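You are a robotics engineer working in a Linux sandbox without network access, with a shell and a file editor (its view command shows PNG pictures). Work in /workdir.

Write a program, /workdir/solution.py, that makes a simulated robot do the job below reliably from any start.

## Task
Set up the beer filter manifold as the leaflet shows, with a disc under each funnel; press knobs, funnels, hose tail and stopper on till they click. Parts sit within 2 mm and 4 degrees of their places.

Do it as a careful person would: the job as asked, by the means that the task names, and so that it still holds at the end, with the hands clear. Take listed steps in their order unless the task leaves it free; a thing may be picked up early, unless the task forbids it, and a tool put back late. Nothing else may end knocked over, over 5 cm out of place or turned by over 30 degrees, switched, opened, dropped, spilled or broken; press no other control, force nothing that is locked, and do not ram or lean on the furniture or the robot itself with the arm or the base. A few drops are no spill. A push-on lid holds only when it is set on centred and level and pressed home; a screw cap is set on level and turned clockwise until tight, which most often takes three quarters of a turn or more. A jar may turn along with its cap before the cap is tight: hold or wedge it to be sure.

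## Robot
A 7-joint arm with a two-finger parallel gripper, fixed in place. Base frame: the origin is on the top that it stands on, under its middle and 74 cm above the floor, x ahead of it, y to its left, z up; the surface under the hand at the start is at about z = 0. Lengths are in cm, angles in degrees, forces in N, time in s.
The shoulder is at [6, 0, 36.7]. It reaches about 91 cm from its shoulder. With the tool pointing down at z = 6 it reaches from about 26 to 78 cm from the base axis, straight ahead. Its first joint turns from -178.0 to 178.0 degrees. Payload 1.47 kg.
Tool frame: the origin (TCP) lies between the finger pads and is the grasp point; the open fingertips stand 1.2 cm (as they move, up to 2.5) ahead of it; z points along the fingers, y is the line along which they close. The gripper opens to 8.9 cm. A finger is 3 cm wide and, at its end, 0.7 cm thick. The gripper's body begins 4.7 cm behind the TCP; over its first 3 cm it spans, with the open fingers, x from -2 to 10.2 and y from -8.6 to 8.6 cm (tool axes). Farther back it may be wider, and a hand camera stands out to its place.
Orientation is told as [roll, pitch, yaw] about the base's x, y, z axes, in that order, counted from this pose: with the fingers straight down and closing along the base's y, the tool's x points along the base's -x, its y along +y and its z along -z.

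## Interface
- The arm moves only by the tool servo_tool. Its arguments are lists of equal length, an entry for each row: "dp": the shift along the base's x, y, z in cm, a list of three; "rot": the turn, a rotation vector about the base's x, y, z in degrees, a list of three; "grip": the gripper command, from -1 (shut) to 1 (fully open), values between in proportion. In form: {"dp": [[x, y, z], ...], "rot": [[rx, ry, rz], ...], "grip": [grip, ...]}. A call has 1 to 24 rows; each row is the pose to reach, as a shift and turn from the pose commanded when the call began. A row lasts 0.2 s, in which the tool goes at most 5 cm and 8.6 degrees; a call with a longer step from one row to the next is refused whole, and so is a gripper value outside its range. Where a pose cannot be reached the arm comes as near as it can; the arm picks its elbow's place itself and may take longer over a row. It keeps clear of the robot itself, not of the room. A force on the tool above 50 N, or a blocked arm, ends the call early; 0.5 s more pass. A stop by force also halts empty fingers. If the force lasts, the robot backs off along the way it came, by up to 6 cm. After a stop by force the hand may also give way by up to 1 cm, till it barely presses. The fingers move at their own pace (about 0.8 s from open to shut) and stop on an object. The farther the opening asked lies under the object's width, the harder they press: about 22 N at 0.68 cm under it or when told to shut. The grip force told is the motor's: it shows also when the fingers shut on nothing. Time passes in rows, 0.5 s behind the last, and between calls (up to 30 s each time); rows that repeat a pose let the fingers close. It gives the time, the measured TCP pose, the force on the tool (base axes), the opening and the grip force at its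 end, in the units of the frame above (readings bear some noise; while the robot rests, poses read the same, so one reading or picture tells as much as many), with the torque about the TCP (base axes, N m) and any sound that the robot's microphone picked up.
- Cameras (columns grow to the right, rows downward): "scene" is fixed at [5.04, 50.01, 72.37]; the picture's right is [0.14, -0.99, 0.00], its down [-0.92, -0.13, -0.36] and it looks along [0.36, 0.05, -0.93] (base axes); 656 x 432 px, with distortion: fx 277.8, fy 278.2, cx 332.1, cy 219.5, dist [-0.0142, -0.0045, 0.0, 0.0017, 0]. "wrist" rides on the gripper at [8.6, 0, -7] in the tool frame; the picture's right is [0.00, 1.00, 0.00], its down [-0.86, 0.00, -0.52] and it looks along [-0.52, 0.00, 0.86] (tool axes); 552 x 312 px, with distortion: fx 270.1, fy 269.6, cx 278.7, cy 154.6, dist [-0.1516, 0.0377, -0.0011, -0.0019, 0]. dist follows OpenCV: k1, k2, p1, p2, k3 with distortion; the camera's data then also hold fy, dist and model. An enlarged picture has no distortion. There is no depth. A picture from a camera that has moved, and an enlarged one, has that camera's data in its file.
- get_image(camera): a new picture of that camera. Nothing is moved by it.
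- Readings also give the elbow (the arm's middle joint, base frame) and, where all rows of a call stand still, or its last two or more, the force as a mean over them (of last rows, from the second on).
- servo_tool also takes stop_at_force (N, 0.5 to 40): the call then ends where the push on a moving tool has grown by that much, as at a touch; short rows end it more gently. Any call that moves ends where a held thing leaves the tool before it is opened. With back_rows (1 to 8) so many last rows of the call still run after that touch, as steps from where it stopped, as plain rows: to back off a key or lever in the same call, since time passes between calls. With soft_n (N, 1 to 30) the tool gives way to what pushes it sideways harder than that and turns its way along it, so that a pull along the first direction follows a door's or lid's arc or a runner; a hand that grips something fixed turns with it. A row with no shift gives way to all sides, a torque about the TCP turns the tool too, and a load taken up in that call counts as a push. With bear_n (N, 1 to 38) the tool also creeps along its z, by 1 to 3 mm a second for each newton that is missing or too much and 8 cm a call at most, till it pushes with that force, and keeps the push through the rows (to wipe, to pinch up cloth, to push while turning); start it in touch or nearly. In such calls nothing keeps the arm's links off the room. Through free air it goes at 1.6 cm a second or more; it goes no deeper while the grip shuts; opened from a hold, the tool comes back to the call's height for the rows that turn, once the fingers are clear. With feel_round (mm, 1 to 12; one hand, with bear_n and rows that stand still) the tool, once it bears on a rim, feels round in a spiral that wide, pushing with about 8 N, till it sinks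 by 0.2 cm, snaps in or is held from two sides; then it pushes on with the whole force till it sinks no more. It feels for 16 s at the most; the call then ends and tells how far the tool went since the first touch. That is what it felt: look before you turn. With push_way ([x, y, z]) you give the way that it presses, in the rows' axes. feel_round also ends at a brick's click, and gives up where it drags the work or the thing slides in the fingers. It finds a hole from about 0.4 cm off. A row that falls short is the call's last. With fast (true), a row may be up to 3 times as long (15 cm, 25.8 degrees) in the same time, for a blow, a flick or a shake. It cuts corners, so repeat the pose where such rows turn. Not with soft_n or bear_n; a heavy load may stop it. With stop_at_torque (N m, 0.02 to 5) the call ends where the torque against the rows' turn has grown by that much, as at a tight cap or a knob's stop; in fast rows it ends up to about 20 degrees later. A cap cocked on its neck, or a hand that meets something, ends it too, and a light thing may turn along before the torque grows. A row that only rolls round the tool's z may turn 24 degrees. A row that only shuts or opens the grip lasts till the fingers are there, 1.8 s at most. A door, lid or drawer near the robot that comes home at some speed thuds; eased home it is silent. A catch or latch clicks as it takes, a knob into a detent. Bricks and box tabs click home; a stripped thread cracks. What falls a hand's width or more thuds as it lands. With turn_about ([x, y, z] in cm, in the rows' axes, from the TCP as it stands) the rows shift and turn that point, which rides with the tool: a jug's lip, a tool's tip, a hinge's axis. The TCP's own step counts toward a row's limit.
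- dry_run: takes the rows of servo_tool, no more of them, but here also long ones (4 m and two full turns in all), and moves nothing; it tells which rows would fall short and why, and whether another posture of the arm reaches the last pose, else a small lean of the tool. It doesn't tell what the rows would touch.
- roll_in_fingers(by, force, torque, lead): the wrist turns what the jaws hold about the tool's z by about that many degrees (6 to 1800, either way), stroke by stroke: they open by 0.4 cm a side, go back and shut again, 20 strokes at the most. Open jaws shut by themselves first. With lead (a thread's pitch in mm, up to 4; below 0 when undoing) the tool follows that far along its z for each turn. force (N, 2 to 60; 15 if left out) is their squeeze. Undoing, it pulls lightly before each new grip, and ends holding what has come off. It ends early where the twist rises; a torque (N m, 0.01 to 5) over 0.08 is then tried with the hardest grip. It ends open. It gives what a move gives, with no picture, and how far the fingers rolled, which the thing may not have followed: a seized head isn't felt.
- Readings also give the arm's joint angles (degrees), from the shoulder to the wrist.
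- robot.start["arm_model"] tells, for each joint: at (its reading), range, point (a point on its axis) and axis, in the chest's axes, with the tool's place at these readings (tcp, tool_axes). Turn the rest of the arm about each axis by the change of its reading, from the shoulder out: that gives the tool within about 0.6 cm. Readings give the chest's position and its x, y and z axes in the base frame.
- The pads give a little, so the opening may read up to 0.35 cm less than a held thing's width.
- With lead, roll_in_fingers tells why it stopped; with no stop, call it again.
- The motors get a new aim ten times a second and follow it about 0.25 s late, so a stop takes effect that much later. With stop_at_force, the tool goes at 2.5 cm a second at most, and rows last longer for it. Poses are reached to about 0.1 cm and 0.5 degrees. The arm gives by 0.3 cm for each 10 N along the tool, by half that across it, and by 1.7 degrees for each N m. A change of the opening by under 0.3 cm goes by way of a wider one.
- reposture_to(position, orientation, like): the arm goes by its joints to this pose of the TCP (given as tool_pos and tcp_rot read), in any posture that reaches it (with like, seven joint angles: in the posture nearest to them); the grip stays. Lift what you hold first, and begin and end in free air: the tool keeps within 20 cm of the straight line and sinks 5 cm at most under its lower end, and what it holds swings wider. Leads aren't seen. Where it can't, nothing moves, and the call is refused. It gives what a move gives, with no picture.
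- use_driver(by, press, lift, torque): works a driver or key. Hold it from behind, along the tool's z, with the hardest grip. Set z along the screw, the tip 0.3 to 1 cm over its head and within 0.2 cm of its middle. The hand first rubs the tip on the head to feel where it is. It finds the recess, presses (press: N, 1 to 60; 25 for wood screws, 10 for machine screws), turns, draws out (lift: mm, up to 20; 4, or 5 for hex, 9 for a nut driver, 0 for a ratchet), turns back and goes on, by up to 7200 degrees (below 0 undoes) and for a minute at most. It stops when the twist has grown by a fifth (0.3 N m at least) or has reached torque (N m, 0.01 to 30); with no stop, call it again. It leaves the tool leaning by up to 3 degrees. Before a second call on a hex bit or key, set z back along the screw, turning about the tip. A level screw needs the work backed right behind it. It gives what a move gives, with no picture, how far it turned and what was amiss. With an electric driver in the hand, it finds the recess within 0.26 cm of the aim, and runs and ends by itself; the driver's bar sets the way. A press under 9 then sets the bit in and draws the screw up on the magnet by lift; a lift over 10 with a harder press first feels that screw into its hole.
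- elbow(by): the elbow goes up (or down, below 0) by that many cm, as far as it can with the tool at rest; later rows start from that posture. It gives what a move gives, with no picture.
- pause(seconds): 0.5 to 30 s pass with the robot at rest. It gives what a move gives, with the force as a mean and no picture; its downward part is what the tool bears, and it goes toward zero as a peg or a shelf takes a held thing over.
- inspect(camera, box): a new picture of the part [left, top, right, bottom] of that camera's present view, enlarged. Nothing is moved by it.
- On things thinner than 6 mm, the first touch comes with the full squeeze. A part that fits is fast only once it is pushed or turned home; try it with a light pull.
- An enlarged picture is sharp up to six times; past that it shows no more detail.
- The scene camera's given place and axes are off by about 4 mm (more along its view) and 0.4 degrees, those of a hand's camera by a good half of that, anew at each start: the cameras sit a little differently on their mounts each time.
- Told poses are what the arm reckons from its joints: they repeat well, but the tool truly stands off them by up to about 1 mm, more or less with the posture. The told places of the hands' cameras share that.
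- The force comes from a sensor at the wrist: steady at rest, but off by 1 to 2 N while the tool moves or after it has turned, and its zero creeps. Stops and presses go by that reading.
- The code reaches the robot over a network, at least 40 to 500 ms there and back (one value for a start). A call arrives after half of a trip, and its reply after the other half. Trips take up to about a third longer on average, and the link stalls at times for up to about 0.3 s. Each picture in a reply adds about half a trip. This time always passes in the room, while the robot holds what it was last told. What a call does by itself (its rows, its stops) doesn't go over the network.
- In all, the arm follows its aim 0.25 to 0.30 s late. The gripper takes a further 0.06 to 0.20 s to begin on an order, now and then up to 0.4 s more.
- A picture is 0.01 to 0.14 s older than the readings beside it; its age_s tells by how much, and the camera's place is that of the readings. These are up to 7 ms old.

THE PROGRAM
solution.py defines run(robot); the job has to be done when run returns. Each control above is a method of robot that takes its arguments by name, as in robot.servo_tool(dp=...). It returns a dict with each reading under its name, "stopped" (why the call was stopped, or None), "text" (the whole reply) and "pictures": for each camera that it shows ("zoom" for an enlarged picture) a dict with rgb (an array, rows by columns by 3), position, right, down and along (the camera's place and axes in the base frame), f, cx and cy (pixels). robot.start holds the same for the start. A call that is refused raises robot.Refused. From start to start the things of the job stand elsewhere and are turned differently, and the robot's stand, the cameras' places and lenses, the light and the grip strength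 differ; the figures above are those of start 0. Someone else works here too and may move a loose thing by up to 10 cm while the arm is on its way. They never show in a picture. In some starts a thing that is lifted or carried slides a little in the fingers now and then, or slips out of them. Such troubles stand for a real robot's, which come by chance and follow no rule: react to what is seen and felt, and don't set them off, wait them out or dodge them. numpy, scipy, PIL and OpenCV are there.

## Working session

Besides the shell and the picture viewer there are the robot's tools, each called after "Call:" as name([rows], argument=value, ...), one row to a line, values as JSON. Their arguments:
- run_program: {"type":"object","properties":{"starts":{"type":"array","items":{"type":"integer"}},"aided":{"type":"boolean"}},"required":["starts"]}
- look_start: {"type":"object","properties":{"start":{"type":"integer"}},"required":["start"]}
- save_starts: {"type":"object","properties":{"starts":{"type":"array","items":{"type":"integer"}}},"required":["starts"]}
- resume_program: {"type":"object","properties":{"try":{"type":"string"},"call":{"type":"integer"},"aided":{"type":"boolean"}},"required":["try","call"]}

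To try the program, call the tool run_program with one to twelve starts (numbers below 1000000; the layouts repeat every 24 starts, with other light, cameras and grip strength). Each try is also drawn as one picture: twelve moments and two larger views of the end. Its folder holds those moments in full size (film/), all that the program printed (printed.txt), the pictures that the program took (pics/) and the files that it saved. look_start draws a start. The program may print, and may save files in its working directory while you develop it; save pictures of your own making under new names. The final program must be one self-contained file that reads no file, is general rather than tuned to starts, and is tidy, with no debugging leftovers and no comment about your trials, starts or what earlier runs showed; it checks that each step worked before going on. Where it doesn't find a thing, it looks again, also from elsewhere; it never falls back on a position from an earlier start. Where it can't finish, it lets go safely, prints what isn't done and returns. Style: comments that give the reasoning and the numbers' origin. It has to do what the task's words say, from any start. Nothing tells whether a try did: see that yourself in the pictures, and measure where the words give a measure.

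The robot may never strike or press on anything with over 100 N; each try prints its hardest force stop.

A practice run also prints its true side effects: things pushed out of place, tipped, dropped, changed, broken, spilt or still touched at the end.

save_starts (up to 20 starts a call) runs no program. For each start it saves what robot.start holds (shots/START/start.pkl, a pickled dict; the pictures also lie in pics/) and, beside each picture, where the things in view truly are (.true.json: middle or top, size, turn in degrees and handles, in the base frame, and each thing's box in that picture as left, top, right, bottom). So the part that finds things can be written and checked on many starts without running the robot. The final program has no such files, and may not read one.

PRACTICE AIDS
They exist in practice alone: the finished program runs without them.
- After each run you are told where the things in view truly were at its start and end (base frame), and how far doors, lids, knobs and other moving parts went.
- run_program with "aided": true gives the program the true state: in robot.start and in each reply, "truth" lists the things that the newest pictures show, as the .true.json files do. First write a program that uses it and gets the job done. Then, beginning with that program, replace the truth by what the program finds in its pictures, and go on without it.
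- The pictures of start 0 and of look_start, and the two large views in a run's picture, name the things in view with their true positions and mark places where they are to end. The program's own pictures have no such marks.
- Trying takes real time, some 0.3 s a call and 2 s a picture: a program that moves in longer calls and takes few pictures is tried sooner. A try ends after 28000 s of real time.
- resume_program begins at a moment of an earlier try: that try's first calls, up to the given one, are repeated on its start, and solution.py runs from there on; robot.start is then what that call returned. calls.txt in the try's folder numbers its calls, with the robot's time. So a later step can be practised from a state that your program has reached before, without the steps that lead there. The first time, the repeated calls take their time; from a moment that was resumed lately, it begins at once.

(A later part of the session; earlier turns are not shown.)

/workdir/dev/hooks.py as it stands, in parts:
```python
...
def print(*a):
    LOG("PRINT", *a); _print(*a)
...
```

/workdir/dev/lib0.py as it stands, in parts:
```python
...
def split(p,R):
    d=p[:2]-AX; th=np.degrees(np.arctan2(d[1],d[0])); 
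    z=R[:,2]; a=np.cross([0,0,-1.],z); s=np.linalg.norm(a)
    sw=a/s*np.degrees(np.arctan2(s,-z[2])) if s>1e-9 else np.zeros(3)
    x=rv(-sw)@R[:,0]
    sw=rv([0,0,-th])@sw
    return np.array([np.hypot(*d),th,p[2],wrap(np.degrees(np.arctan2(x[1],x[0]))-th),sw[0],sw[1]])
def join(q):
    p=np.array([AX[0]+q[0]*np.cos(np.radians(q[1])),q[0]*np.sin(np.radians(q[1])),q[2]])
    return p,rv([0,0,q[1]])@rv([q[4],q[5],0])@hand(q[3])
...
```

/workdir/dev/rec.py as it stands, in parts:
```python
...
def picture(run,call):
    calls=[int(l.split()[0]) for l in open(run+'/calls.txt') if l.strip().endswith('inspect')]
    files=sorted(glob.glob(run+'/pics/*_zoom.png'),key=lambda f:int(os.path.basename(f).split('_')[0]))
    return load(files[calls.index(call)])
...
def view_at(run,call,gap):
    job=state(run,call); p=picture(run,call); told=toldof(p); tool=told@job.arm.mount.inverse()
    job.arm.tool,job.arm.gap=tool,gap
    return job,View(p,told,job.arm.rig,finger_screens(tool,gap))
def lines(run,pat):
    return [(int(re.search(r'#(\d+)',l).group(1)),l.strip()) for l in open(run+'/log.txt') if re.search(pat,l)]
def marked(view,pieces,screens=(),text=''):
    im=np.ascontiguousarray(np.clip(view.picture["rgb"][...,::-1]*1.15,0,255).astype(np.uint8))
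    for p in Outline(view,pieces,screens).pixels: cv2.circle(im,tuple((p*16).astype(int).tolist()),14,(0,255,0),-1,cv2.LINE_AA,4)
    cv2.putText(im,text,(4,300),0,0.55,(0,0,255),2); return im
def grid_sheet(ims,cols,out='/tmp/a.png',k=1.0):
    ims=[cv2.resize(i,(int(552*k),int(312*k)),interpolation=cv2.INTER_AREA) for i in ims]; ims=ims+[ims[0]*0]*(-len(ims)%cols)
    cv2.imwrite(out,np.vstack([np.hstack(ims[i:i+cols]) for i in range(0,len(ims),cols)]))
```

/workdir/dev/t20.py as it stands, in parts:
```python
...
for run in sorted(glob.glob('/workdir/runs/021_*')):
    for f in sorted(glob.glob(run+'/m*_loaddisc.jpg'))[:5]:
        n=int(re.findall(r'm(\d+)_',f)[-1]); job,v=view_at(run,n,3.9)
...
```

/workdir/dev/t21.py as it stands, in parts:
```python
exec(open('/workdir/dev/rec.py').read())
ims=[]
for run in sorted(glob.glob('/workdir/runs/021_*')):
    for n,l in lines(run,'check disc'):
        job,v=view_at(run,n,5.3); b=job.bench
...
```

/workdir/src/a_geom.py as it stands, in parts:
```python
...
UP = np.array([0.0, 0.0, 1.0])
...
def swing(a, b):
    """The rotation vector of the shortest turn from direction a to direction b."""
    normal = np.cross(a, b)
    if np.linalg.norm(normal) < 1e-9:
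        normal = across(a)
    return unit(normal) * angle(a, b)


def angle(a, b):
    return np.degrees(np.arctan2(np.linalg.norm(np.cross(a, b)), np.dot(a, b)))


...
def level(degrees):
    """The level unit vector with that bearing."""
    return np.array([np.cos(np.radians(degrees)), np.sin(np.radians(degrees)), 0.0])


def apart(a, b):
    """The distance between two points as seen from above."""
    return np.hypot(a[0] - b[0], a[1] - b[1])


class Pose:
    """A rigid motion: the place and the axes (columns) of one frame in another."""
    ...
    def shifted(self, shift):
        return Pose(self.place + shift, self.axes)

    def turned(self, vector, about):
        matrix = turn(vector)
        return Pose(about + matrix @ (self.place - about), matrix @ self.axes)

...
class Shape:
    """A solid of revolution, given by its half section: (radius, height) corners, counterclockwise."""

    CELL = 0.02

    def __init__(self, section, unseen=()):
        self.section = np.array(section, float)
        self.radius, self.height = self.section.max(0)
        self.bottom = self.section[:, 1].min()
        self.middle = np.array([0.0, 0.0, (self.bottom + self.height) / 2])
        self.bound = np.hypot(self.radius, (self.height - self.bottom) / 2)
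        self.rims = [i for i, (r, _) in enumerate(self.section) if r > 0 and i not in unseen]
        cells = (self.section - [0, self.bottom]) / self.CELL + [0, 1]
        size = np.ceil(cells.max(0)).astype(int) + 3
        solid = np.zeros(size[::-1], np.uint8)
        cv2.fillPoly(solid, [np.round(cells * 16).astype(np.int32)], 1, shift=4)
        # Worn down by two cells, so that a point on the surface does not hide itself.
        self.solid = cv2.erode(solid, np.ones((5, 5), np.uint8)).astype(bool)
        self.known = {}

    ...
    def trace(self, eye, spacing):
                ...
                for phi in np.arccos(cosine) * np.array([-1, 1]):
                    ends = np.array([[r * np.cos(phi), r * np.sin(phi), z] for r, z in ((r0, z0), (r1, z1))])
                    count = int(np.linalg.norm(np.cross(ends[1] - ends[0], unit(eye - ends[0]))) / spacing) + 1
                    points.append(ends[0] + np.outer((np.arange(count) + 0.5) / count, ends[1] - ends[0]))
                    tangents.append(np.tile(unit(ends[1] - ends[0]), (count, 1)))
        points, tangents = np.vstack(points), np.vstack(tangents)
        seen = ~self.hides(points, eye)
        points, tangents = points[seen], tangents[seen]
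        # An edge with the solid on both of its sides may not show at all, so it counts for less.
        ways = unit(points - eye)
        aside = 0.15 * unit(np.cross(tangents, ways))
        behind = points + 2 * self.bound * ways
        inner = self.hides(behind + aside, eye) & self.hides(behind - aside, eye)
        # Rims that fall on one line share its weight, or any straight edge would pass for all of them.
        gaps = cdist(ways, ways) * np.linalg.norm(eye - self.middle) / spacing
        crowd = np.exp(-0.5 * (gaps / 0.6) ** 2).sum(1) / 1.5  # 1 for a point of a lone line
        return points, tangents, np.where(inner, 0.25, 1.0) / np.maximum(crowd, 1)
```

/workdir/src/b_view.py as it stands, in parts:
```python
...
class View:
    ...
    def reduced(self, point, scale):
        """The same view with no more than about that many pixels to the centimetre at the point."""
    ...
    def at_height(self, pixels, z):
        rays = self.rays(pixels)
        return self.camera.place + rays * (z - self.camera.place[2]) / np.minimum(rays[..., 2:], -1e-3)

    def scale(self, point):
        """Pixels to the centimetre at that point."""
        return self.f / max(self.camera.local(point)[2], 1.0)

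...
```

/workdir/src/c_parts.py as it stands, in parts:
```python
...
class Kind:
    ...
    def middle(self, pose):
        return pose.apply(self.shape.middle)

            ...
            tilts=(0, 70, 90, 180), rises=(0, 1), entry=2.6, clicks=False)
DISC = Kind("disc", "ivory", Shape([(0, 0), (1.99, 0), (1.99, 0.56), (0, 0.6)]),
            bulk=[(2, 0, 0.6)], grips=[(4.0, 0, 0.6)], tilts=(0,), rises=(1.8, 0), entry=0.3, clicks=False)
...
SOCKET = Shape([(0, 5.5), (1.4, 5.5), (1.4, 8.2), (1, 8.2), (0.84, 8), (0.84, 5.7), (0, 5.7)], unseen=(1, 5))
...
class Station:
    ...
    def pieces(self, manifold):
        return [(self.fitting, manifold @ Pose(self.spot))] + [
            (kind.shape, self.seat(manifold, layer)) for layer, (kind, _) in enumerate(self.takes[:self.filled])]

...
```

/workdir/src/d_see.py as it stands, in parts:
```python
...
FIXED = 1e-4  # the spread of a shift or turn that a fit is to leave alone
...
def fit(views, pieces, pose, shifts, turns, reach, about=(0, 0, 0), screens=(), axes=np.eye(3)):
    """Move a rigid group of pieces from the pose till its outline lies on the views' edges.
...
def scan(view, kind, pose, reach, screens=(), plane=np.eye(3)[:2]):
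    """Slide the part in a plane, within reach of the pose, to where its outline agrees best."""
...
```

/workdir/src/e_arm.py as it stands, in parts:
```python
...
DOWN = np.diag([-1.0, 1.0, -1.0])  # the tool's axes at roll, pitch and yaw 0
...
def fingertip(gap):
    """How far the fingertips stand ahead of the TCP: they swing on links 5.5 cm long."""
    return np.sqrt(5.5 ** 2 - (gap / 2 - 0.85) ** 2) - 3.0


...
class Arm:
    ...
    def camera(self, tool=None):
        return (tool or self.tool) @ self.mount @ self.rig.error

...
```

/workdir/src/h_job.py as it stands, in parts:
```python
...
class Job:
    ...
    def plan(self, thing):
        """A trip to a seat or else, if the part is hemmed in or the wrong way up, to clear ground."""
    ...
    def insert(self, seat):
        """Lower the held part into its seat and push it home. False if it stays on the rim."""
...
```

View /tmp/a.png

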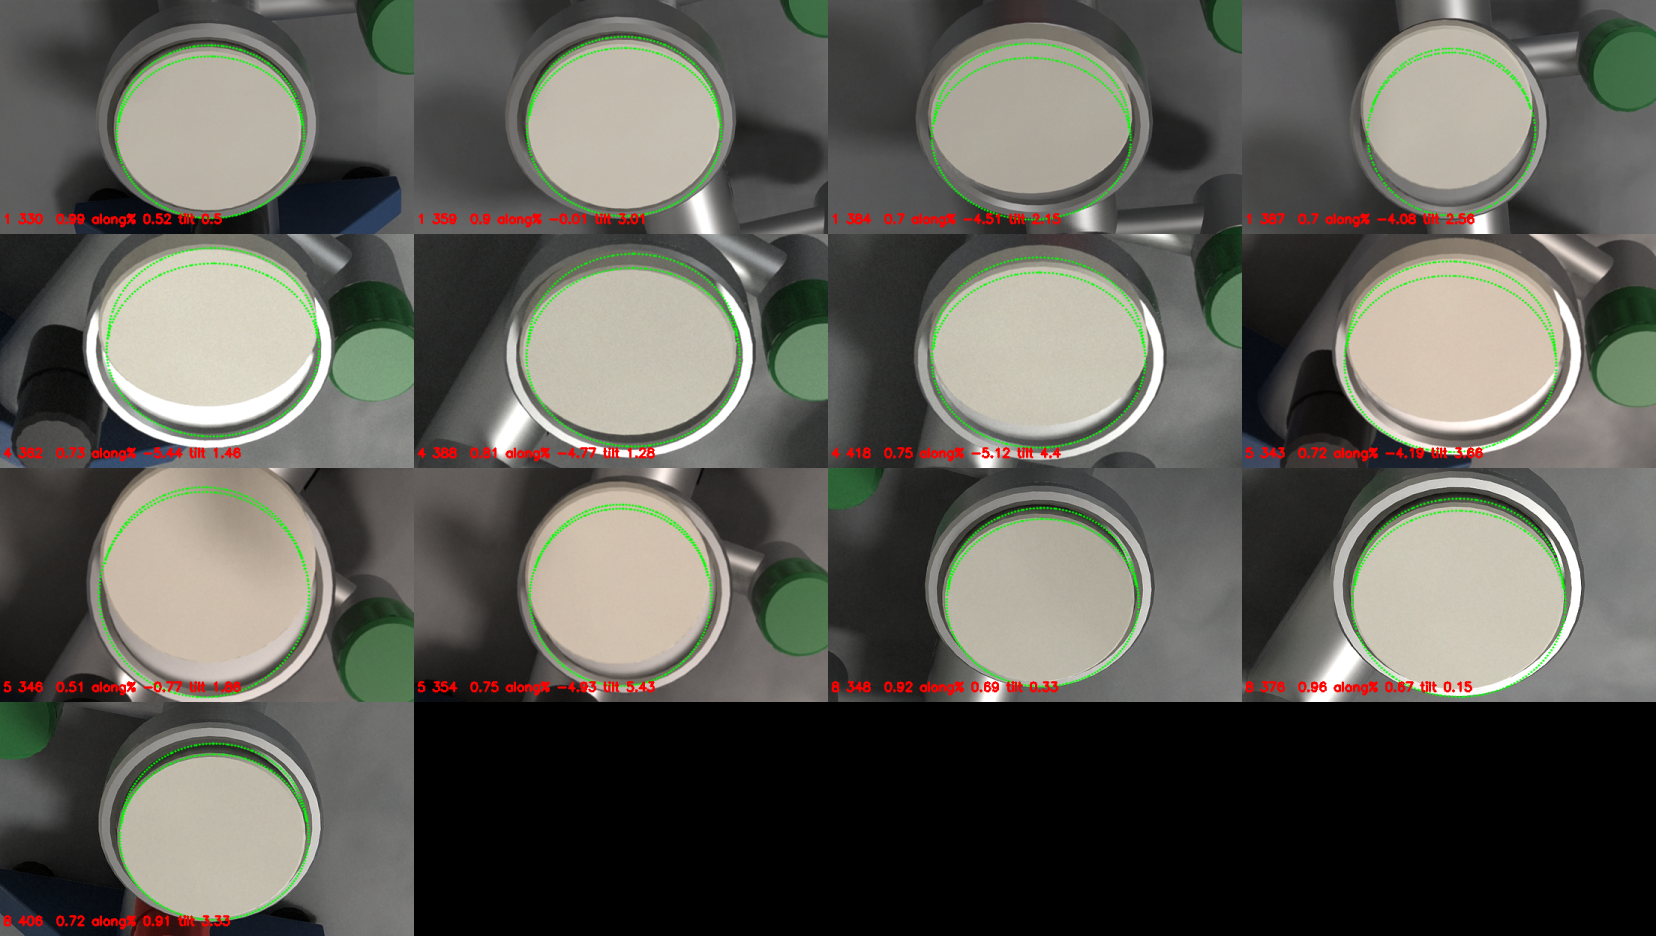

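```bash
cd /workdir && cat > dev/t22.py <<'EOF'
exec(open('/workdir/dev/rec.py').read())
ims=[]
for run in sorted(glob.glob('/workdir/runs/021_*')):
    for n,l in lines(run,'check disc')+lines(run,'load')[0:0]+[(int(re.findall(r'm(\d+)_',f)[-1]),'') for f in sorted(glob.glob(run+'/m*_loaddisc.jpg'))[:2]]:
        job,v=view_at(run,n,5.3 if l else 3.9); b=job.bench
        rgb=cv2.GaussianBlur(v.rgb,(0,0),1.5)/v.rig.cast
        w=(rgb[...,0]-rgb[...,2])/(rgb.max(2)+5)
        im=cv2.applyColorMap(np.clip((w+0.05)/0.25*255,0,255).astype(np.uint8),cv2.COLORMAP_TURBO)
        cv2.putText(im,'%s %d %.3f max %d'%(run[-1],n,np.median(w[140:170,260:290]),v.rgb[140:170,260:290].max()),(4,300),0,0.7,(255,255,255),2)
        ims.append(im)
grid_sheet(ims,5,k=0.6)
EOF
OMP_NUM_THREADS=1 python dev/t22.py
```

```text
(no output)
```

View /tmp/a.png

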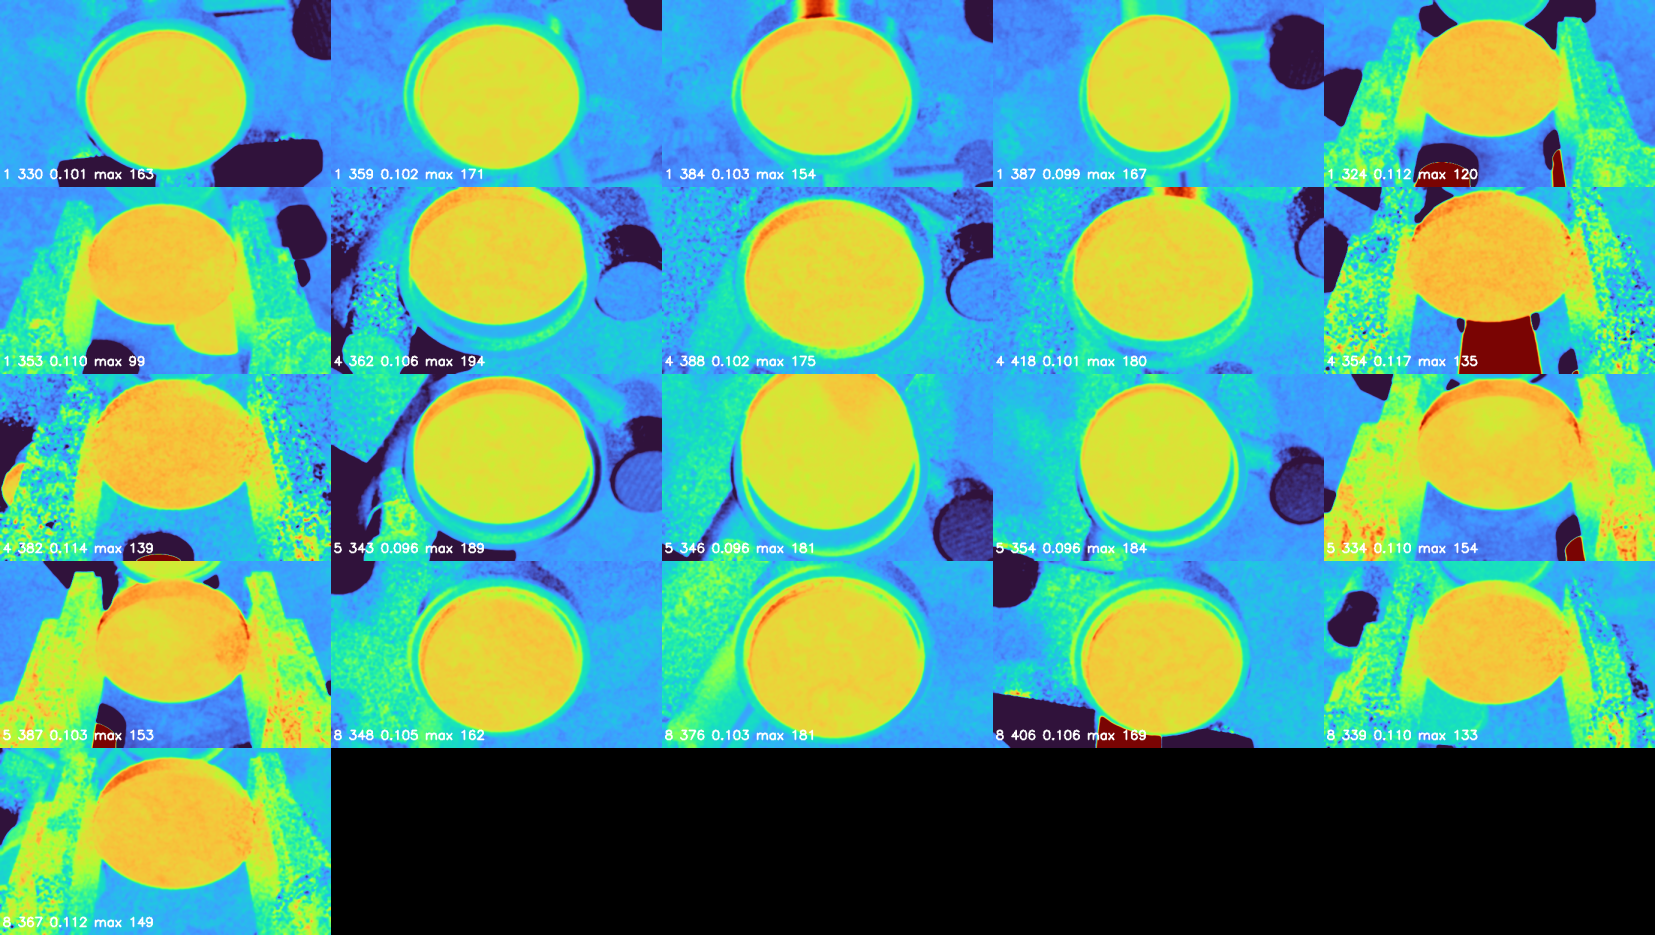

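```bash
cd /workdir && python - <<'EOF'
import glob,re,numpy as np
D={}
for f in sorted(glob.glob('runs/016*/log.txt')+glob.glob('runs/02*/log.txt')):
    first=False
    for l in open(f):
        if 'PLAN' in l: plan=l.split('PLAN')[1].strip(); kind=plan.split(' [')[0]; a=re.search(r' a(-?\d+)',plan).group(1); first=True
        m=re.search(r'load ([\d.-]+) d (\[.*?\]) turn (\[.*?\])',l)
        if m and first:
            first=False; D.setdefault(kind,[]).append([f[7:8]+f[14],a,eval(m.group(2)),eval(m.group(3))[1],''])
        elif 'FEEL' in l and not D[kind][-1][4]: D[kind][-1][4]='FEEL'+l.split('FEEL')[1].strip()
for k,v in D.items():
    print(k); print('  '+'; '.join('%s a%s %.2f %.2f %.2f t%.0f %s'%(r[0],r[1],*r[2],r[3],r[4]) for r in v))
EOF
```

```text
valve knob
  62 a0 -0.05 -0.01 -0.01 t-0 ; 62 a0 0.05 0.01 0.04 t0 ; 62 a-6 0.02 0.01 -0.09 t0 ; 63 a-13 0.05 -0.00 -0.03 t0 ; 63 a-25 0.01 -0.02 -0.04 t0 ; 63 a0 0.07 0.01 0.07 t0 ; 66 a0 -0.02 0.01 -0.03 t-0 ; 66 a-13 0.04 -0.00 0.00 t-0 ; 66 a-25 -0.03 0.01 -0.03 t0 ; 66 a-13 0.06 0.00 -0.03 t-0 ; 67 a0 -0.00 0.04 -0.02 t0 ; 67 a0 0.05 0.00 -0.06 t-0 FEEL[0.04, 0.03, 0.83]; 67 a-13 0.08 0.00 -0.05 t-0 ; 67 a-25 0.05 0.01 -0.02 t0 ; 11 a-6 -0.03 -0.02 -0.06 t0 ; 11 a0 0.08 -0.02 -0.02 t0 ; 11 a-6 0.09 0.01 -0.12 t0 ; 14 a0 0.03 0.00 -0.06 t-0 ; 14 a-6 0.07 0.00 -0.02 t-0 ; 14 a-6 0.02 -0.02 -0.07 t0 ; 15 a0 -0.09 0.02 -0.06 t-0 ; 15 a-6 0.01 0.03 -0.03 t-0 ; 15 a0 0.01 0.03 0.01 t0 ; 18 a0 0.01 0.01 0.01 t0 ; 18 a0 0.03 -0.01 -0.01 t1 ; 18 a0 -0.03 0.00 -0.01 t0 
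hose tail
  62 a0 -0.10 0.01 -0.06 t-0 ; 63 a6 -0.03 -0.01 -0.12 t-0 ; 66 a-90 0.08 0.00 -0.00 t-0 ; 66 a-55 -0.02 -0.03 0.63 t-4 ; 67 a-90 -0.03 0.01 -0.01 t-0 ; 67 a-55 0.01 0.01 0.02 t-0 ; 11 a0 -0.09 -0.00 -0.06 t-1 ; 14 a0 -0.12 -0.00 0.12 t-1 ; 15 a0 -0.08 -0.02 -0.04 t-0 ; 18 a0 -0.02 0.00 -0.02 t-0 
stopper
  62 a0 -0.02 0.01 -0.08 t-1 FEEL[0.02, 0.07, 1.12]; 63 a0 -0.01 -0.03 -0.02 t-1 ; 66 a55 0.09 0.02 -0.13 t-0 ; 67 a0 0.02 0.00 -0.01 t-1 ; 11 a0 0.04 0.01 -0.04 t-0 ; 14 a0 -0.06 -0.00 -0.04 t-0 ; 15 a0 0.03 0.02 -0.03 t-0 ; 18 a0 0.00 0.01 -0.04 t-0 
filter head
  62 a0 -0.06 -0.01 -0.00 t-0 ; 62 a0 0.01 0.01 -0.01 t-0 ; 62 a0 -0.01 0.10 0.04 t-0 ; 63 a-6 -0.05 0.00 -0.06 t-0 ; 63 a0 0.01 0.00 0.01 t-0 ; 63 a-25 -0.26 0.00 0.07 t-4 ; 66 a0 -0.03 0.01 -0.01 t-0 ; 66 a0 -0.04 0.03 -0.03 t-0 ; 66 a0 0.07 0.03 0.06 t0 ; 67 a0 -0.01 0.02 -0.04 t-0 ; 67 a0 -0.14 -0.01 -0.10 t-0 ; 67 a-6 0.00 -0.01 -0.04 t-0 ; 11 a0 -0.03 0.04 0.05 t-0 ; 11 a0 -0.01 -0.03 0.02 t0 ; 11 a0 0.07 0.02 0.05 t-0 ; 14 a-40 0.15 -0.04 -0.22 t-0 ; 14 a0 0.01 0.00 -0.09 t-1 ; 14 a0 0.02 -0.03 -0.02 t-0 ; 15 a0 -0.09 -0.02 0.03 t-0 ; 15 a0 -0.03 0.03 0.04 t-0 ; 15 a0 -0.02 0.04 0.02 t-0 ; 18 a0 -0.07 -0.01 -0.05 t-0 ; 18 a0 -0.08 0.01 0.05 t-0 ; 18 a0 -0.06 0.01 0.01 t0 
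disc
  62 a0 -0.10 0.01 -0.11 t2 FEEL[-0.05, 0.08, 0.0]; 62 a0 -0.10 0.02 0.15 t-1 ; 62 a0 -0.10 0.00 0.17 t-0 ; 62 a0 -0.11 0.01 0.07 t-1 ; 63 a0 -0.14 -0.00 0.11 t-0 ; 63 a0 -0.16 0.01 0.19 t-1 ; 63 a0 -0.10 0.01 0.08 t1 ; 66 a0 -0.11 0.03 0.17 t-0 ; 66 a0 -0.11 0.00 0.13 t-1 ; 67 a0 -0.22 0.04 0.12 t-1 ; 67 a0 -0.08 0.04 0.12 t-0 ; 67 a-13 -0.14 0.02 0.13 t-0 ; 11 a0 -0.05 0.01 0.07 t2 ; 11 a0 -0.06 0.01 0.02 t1 ; 11 a0 -0.99 -0.01 0.57 t5 ; 14 a0 -0.90 0.02 0.43 t6 ; 14 a0 -0.73 0.01 0.43 t3 ; 14 a0 -0.82 0.02 0.47 t5 ; 15 a0 -0.72 0.03 0.48 t4 ; 15 a0 -0.24 -0.01 0.11 t-1 ; 15 a0 -0.11 0.03 0.22 t2 FEEL[-0.31, -0.1, -0.01]; 15 a0 -0.12 0.02 0.19 t-1 FEEL[0.17, -0.09, 0.04]; 15 a0 -0.08 0.02 0.01 t1 FEEL[0.09, -0.08, 0.05]; 15 a0 -0.16 0.01 -0.05 t1 FEEL[0.03, 0.1, 0.02]; 18 a0 0.00 -0.00 0.05 t2 ; 18 a0 -0.09 0.03 0.04 t1 ; 18 a0 -0.06 0.00 0.01 t2 
funnel
  62 a0 0.10 -0.01 -0.03 t0 ; 62 a0 -0.01 0.03 -0.03 t-0 ; 62 a0 -0.03 -0.01 -0.10 t-0 ; 63 a0 0.03 -0.03 -0.00 t-0 ; 63 a0 -0.05 -0.03 -0.04 t0 ; 63 a0 0.01 0.02 0.01 t-0 ; 67 a0 0.02 -0.00 -0.08 t-0 ; 67 a0 0.06 -0.03 -0.09 t-0 ; 67 a6 0.03 0.00 -0.02 t-0 ; 11 a0 0.07 -0.00 0.06 t0 ; 11 a0 -0.00 -0.01 -0.00 t0 ; 11 a0 -0.06 -0.02 0.01 t-0 FEEL[0.12, -0.28, 0.3]; 14 a0 -0.06 0.01 -0.16 t-0 ; 14 a0 0.03 -0.03 0.02 t-0 ; 14 a0 0.05 -0.01 -0.02 t-0 ; 14 a0 -0.02 0.01 0.03 t-0 ; 14 a0 0.02 0.01 0.02 t-0 ; 14 a0 0.05 -0.01 -0.02 t-0 ; 18 a0 -0.01 -0.02 -0.01 t0 ; 18 a0 0.01 -0.00 0.10 t0 ; 18 a0 -0.01 0.01 0.02 t-0 
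lid
  62 a0 0.04 -0.03 -0.07 t-0 ; 62 a0 0.04 -0.00 0.04 t1 ; 62 a0 0.05 -0.01 -0.03 t0 ; 63 a0 -0.08 -0.00 0.00 t-0 ; 63 a0 0.01 0.08 0.06 t-0 ; 63 a0 -0.07 -0.01 0.00 t0 ; 67 a0 0.09 0.11 -0.05 t0 ; 67 a0 0.02 0.06 0.05 t1 ; 67 a6 -0.00 0.01 -0.01 t-0 ; 18 a0 0.04 -0.01 0.01 t0 ; 18 a0 -0.01 0.00 0.03 t0 ; 18 a0 -0.04 -0.00 0.05 t-0 
```

```bash
cd /workdir && python - <<'EOF'
import sys; sys.path.insert(0,'dev'); from sub import sub
sub('a_geom.py',
('''    """A solid of revolution, given by its half section: (radius, height) corners, counterclockwise."""

    CELL = 0.02

    def __init__(self, section, unseen=()):
        self.section = np.array(section, float)
''','''    """A solid of revolution, given by its half section: (radius, height) corners, counterclockwise.

    Unseen are the corners that make no edge in a picture. Inner is the weight of an edge with the solid on
    both of its sides, which may not show at all.
    """

    CELL = 0.02

    def __init__(self, section, unseen=(), inner=0.25):
        self.section, self.inner = np.array(section, float), inner
'''),
('''        # An edge with the solid on both of its sides may not show at all, so it counts for less.
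''',''),
('np.where(inner, 0.25, 1.0)','np.where(inner, self.inner, 1.0)'))
sub('c_parts.py',('Shape([(0, 0), (1.99, 0), (1.99, 0.56), (0, 0.6)])','Shape([(0, 0), (1.98, 0), (1.98, 0.56), (0, 0.6)], inner=1)'))
EOF
cat > dev/t23.py <<'EOF'
exec(open('/workdir/dev/rec.py').read())
ims=[]; kind=DISC
for run in sorted(glob.glob('/workdir/runs/021_*')):
    for f in sorted(glob.glob(run+'/m*_loaddisc.jpg'))[:5]:
        n=int(re.findall(r'm(\d+)_',f)[-1]); job,v0=view_at(run,n,3.9); tool=job.arm.tool; axes=tool.axes
        pose=tool@Pose((0,0,fingertip(4.0)-0.9),DOWN); out='%s %d sc%.0f'%(run[-1],n,v0.scale(pose.place))
        for sc in (999,40,28):
            v=v0.reduced(pose.place,sc)
            fitted=lambda g,x=FIXED: fit([v],[(kind.shape,Pose())],g,(x,0.1,0.5),(1,10,1),0.3,kind.shape.middle,axes=axes)
            coarse=v0.reduced(pose.place,14)
            G=[scan(coarse,kind,pose.turned(t*axes[:,1],kind.middle(pose)),1.5,plane=axes.T[1:]) for t in range(-24,25,8)]
            F=[fitted(pose)]+[fitted(g.pose) for g in sorted(G,key=lambda g:-g.score)[:4]]
            b,s=max(F,key=lambda p:p[1]); fr,s2=fitted(b,0.5)
            out+=' | %.2f best %.2f %s t%.0f fx %.2f'%(F[0][1],s,((kind.middle(b)-kind.middle(pose))@axes).round(2)[1:],(swing(pose.axis,b.axis)@axes)[1],((kind.middle(fr)-kind.middle(pose))@axes)[0])
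        print(out)
EOF
OMP_NUM_THREADS=1 python dev/t23.py
cat > dev/t24.py <<'EOF'
exec(open('/workdir/dev/rec.py').read())
ims=[]; kind=DISC
for run in sorted(glob.glob('/workdir/runs/021_*')):
    for n,l in lines(run,'check disc'):
        job,v=view_at(run,n,5.3); b=job.bench
        c=v.at_height(np.array([[276,156.]]),10.9)[0]
        st=min([s for s in b.stations if s.fitting is SOCKET],key=lambda s:apart(s.seat(b.manifold,1).place,c))
        seat=st.seat(b.manifold,1); below=st.pieces(b.manifold)[:2]
        coarse=v.reduced(seat.place,20); mid=kind.middle(seat)
        G=[scan(coarse,kind,seat,1.5,below)]+[scan(coarse,kind,seat.shifted(UP*kind.entry*0.7).turned(6*level(a),mid),1.5,below) for a in range(0,360,60)]+[scan(coarse,kind,seat.shifted(UP*kind.entry),1.5,below)]
        F=[fit([v],[(kind.shape,Pose())],g,[0.5]*3,[5]*3,0.2,kind.shape.middle,below) for g in [seat]+[g.pose for g in sorted(G,key=lambda g:-g.score)[:4]]]
        p,s=max(F,key=lambda p:p[1]); ray=kind.middle(p)-v.camera.place; d=kind.middle(p)-mid; flat=d-ray*d[2]/ray[2]
        t='%s %d %.2f d %s flat %.2f t%.1f'%(run[-1],n,s,d.round(2),np.linalg.norm(flat),angle(p.axis,UP)); print(t,[round(f[1],2) for f in F])
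        ims.append(marked(v,[(DISC.shape,p)],below,t))
grid_sheet(ims,4,k=0.75)
EOF
OMP_NUM_THREADS=1 python dev/t24.py
```

```text
1 324 sc59 | 0.70 best 0.70 [0.   0.02] t1 fx 0.04 | 0.73 best 0.74 [0.02 0.01] t1 fx 0.02 | 0.71 best 0.71 [0.02 0.01] t1 fx 0.02
1 353 sc61 | 0.68 best 0.69 [-0.    0.01] t1 fx 0.03 | 0.73 best 0.73 [0.01 0.  ] t1 fx 0.01 | 0.68 best 0.69 [0. 0.] t2 fx -0.02
1 378 sc60 | 0.65 best 0.65 [ 0.01 -0.04] t2 fx -0.19 | 0.66 best 0.66 [ 0.02 -0.04] t2 fx -0.22 | 0.62 best 0.62 [ 0.04 -0.04] t2 fx -0.08
4 354 sc68 | 0.68 best 0.68 [ 0.   -0.09] t2 fx -0.01 | 0.75 best 0.75 [ 0.01 -0.09] t2 fx -0.05 | 0.79 best 0.79 [ 0.02 -0.08] t2 fx -0.05
4 382 sc67 | 0.67 best 0.67 [ 0.01 -0.01] t1 fx 0.02 | 0.74 best 0.74 [ 0.01 -0.02] t1 fx -0.01 | 0.67 best 0.67 [ 0.01 -0.01] t1 fx -0.03
4 409 sc62 | 0.61 best 0.61 [ 0.02 -0.03] t1 fx -0.14 | 0.67 best 0.67 [ 0.01 -0.04] t1 fx -0.01 | 0.59 best 0.60 [ 0.01 -0.04] t1 fx -0.05
5 334 sc67 | 0.66 best 0.66 [ 0.04 -0.  ] t2 fx -0.09 | 0.66 best 0.66 [0.06 0.01] t1 fx -0.18 | 0.71 best 0.71 [0.07 0.02] t1 fx -0.13
5 387 sc63 | 0.69 best 0.69 [ 0.02 -0.1 ] t2 fx -0.16 | 0.76 best 0.76 [ 0.04 -0.1 ] t2 fx -0.20 | 0.74 best 0.74 [ 0.03 -0.1 ] t2 fx -0.07
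5 396 sc64 | 0.27 best 0.72 [0.03 0.49] t3 fx -0.09 | 0.29 best 0.70 [0.04 0.49] t3 fx -0.13 | 0.32 best 0.69 [0.05 0.49] t3 fx -0.15
5 405 sc68 | 0.29 best 0.70 [0.03 0.49] t2 fx -0.19 | 0.29 best 0.75 [0.04 0.49] t3 fx -0.23 | 0.41 best 0.74 [0.04 0.49] t2 fx -0.16
5 409 sc69 | 0.29 best 0.69 [0.03 0.49] t2 fx -0.21 | 0.32 best 0.75 [0.04 0.49] t2 fx -0.13 | 0.72 best 0.72 [0.03 0.49] t2 fx -0.14
8 339 sc62 | 0.68 best 0.68 [0.01 0.02] t2 fx -0.00 | 0.71 best 0.71 [0.01 0.02] t2 fx -0.03 | 0.63 best 0.63 [0.01 0.02] t2 fx -0.02
8 367 sc66 | 0.70 best 0.70 [ 0.01 -0.03] t2 fx 0.01 | 0.75 best 0.75 [ 0.02 -0.03] t2 fx 0.00 | 0.75 best 0.75 [ 0.02 -0.03] t2 fx -0.01
8 397 sc62 | 0.69 best 0.70 [ 0.01 -0.08] t2 fx 0.00 | 0.75 best 0.75 [ 0.01 -0.08] t2 fx -0.04 | 0.74 best 0.74 [ 0.01 -0.09] t2 fx -0.04
1 330 0.98 d [ 0.04 -0.2  -0.03] flat 0.22 t0.5 [np.float64(0.86), np.float64(0.98), np.float64(0.95), np.float64(0.96), np.float64(0.93)]
1 359 0.99 d [-0.01 -0.16 -0.05] flat 0.19 t0.6 [np.float64(0.8), np.float64(0.99), np.float64(0.98), np.float64(0.84), np.float64(0.83)]
1 384 0.87 d [-0.04 -0.63  0.09] flat 0.57 t6.3 [np.float64(0.5), np.float64(0.73), np.float64(0.87), np.float64(0.76), np.float64(0.86)]
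1 387 0.94 d [ 0.05 -0.69  0.14] flat 0.66 t6.0 [np.float64(0.3), np.float64(0.94), np.float64(0.91), np.float64(0.9), np.float64(0.92)]
4 362 0.84 d [ 0.57 -0.45  0.23] flat 0.58 t8.1 [np.float64(0.52), np.float64(0.84), np.float64(0.78), np.float64(0.7), np.float64(0.68)]
4 388 0.82 d [ 0.25 -0.18  0.19] flat 0.20 t5.4 [np.float64(0.79), np.float64(0.81), np.float64(0.72), np.float64(0.82), np.float64(0.49)]
4 418 0.81 d [ 0.2  -0.53  0.47] flat 0.26 t3.7 [np.float64(0.78), np.float64(0.81), np.float64(0.77), np.float64(0.81), np.float64(0.63)]
5 343 0.86 d [ 0.36 -0.64  0.4 ] flat 0.49 t3.4 [np.float64(0.53), np.float64(0.73), np.float64(0.86), np.float64(0.86), np.float64(0.67)]
5 346 0.77 d [ 0.39 -0.66  0.14] flat 0.74 t1.9 [np.float64(0.38), np.float64(0.76), np.float64(0.77), np.float64(0.75), np.float64(0.75)]
5 354 0.88 d [ 0.25 -0.46  0.14] flat 0.49 t5.9 [np.float64(0.42), np.float64(0.8), np.float64(0.82), np.float64(0.88), np.float64(0.8)]
8 348 0.93 d [ 0.11 -0.08 -0.03] flat 0.15 t0.5 [np.float64(0.81), np.float64(0.87), np.float64(0.93), np.float64(0.93), np.float64(0.82)]
8 376 0.95 d [ 0.12 -0.13 -0.  ] flat 0.17 t0.2 [np.float64(0.71), np.float64(0.86), np.float64(0.95), np.float64(0.75), np.float64(0.7)]
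8 406 0.89 d [ 0.06  0.02 -0.08] flat 0.07 t0.8 [np.float64(0.88), np.float64(0.77), np.float64(0.63), np.float64(0.89), np.float64(0.88)]
```

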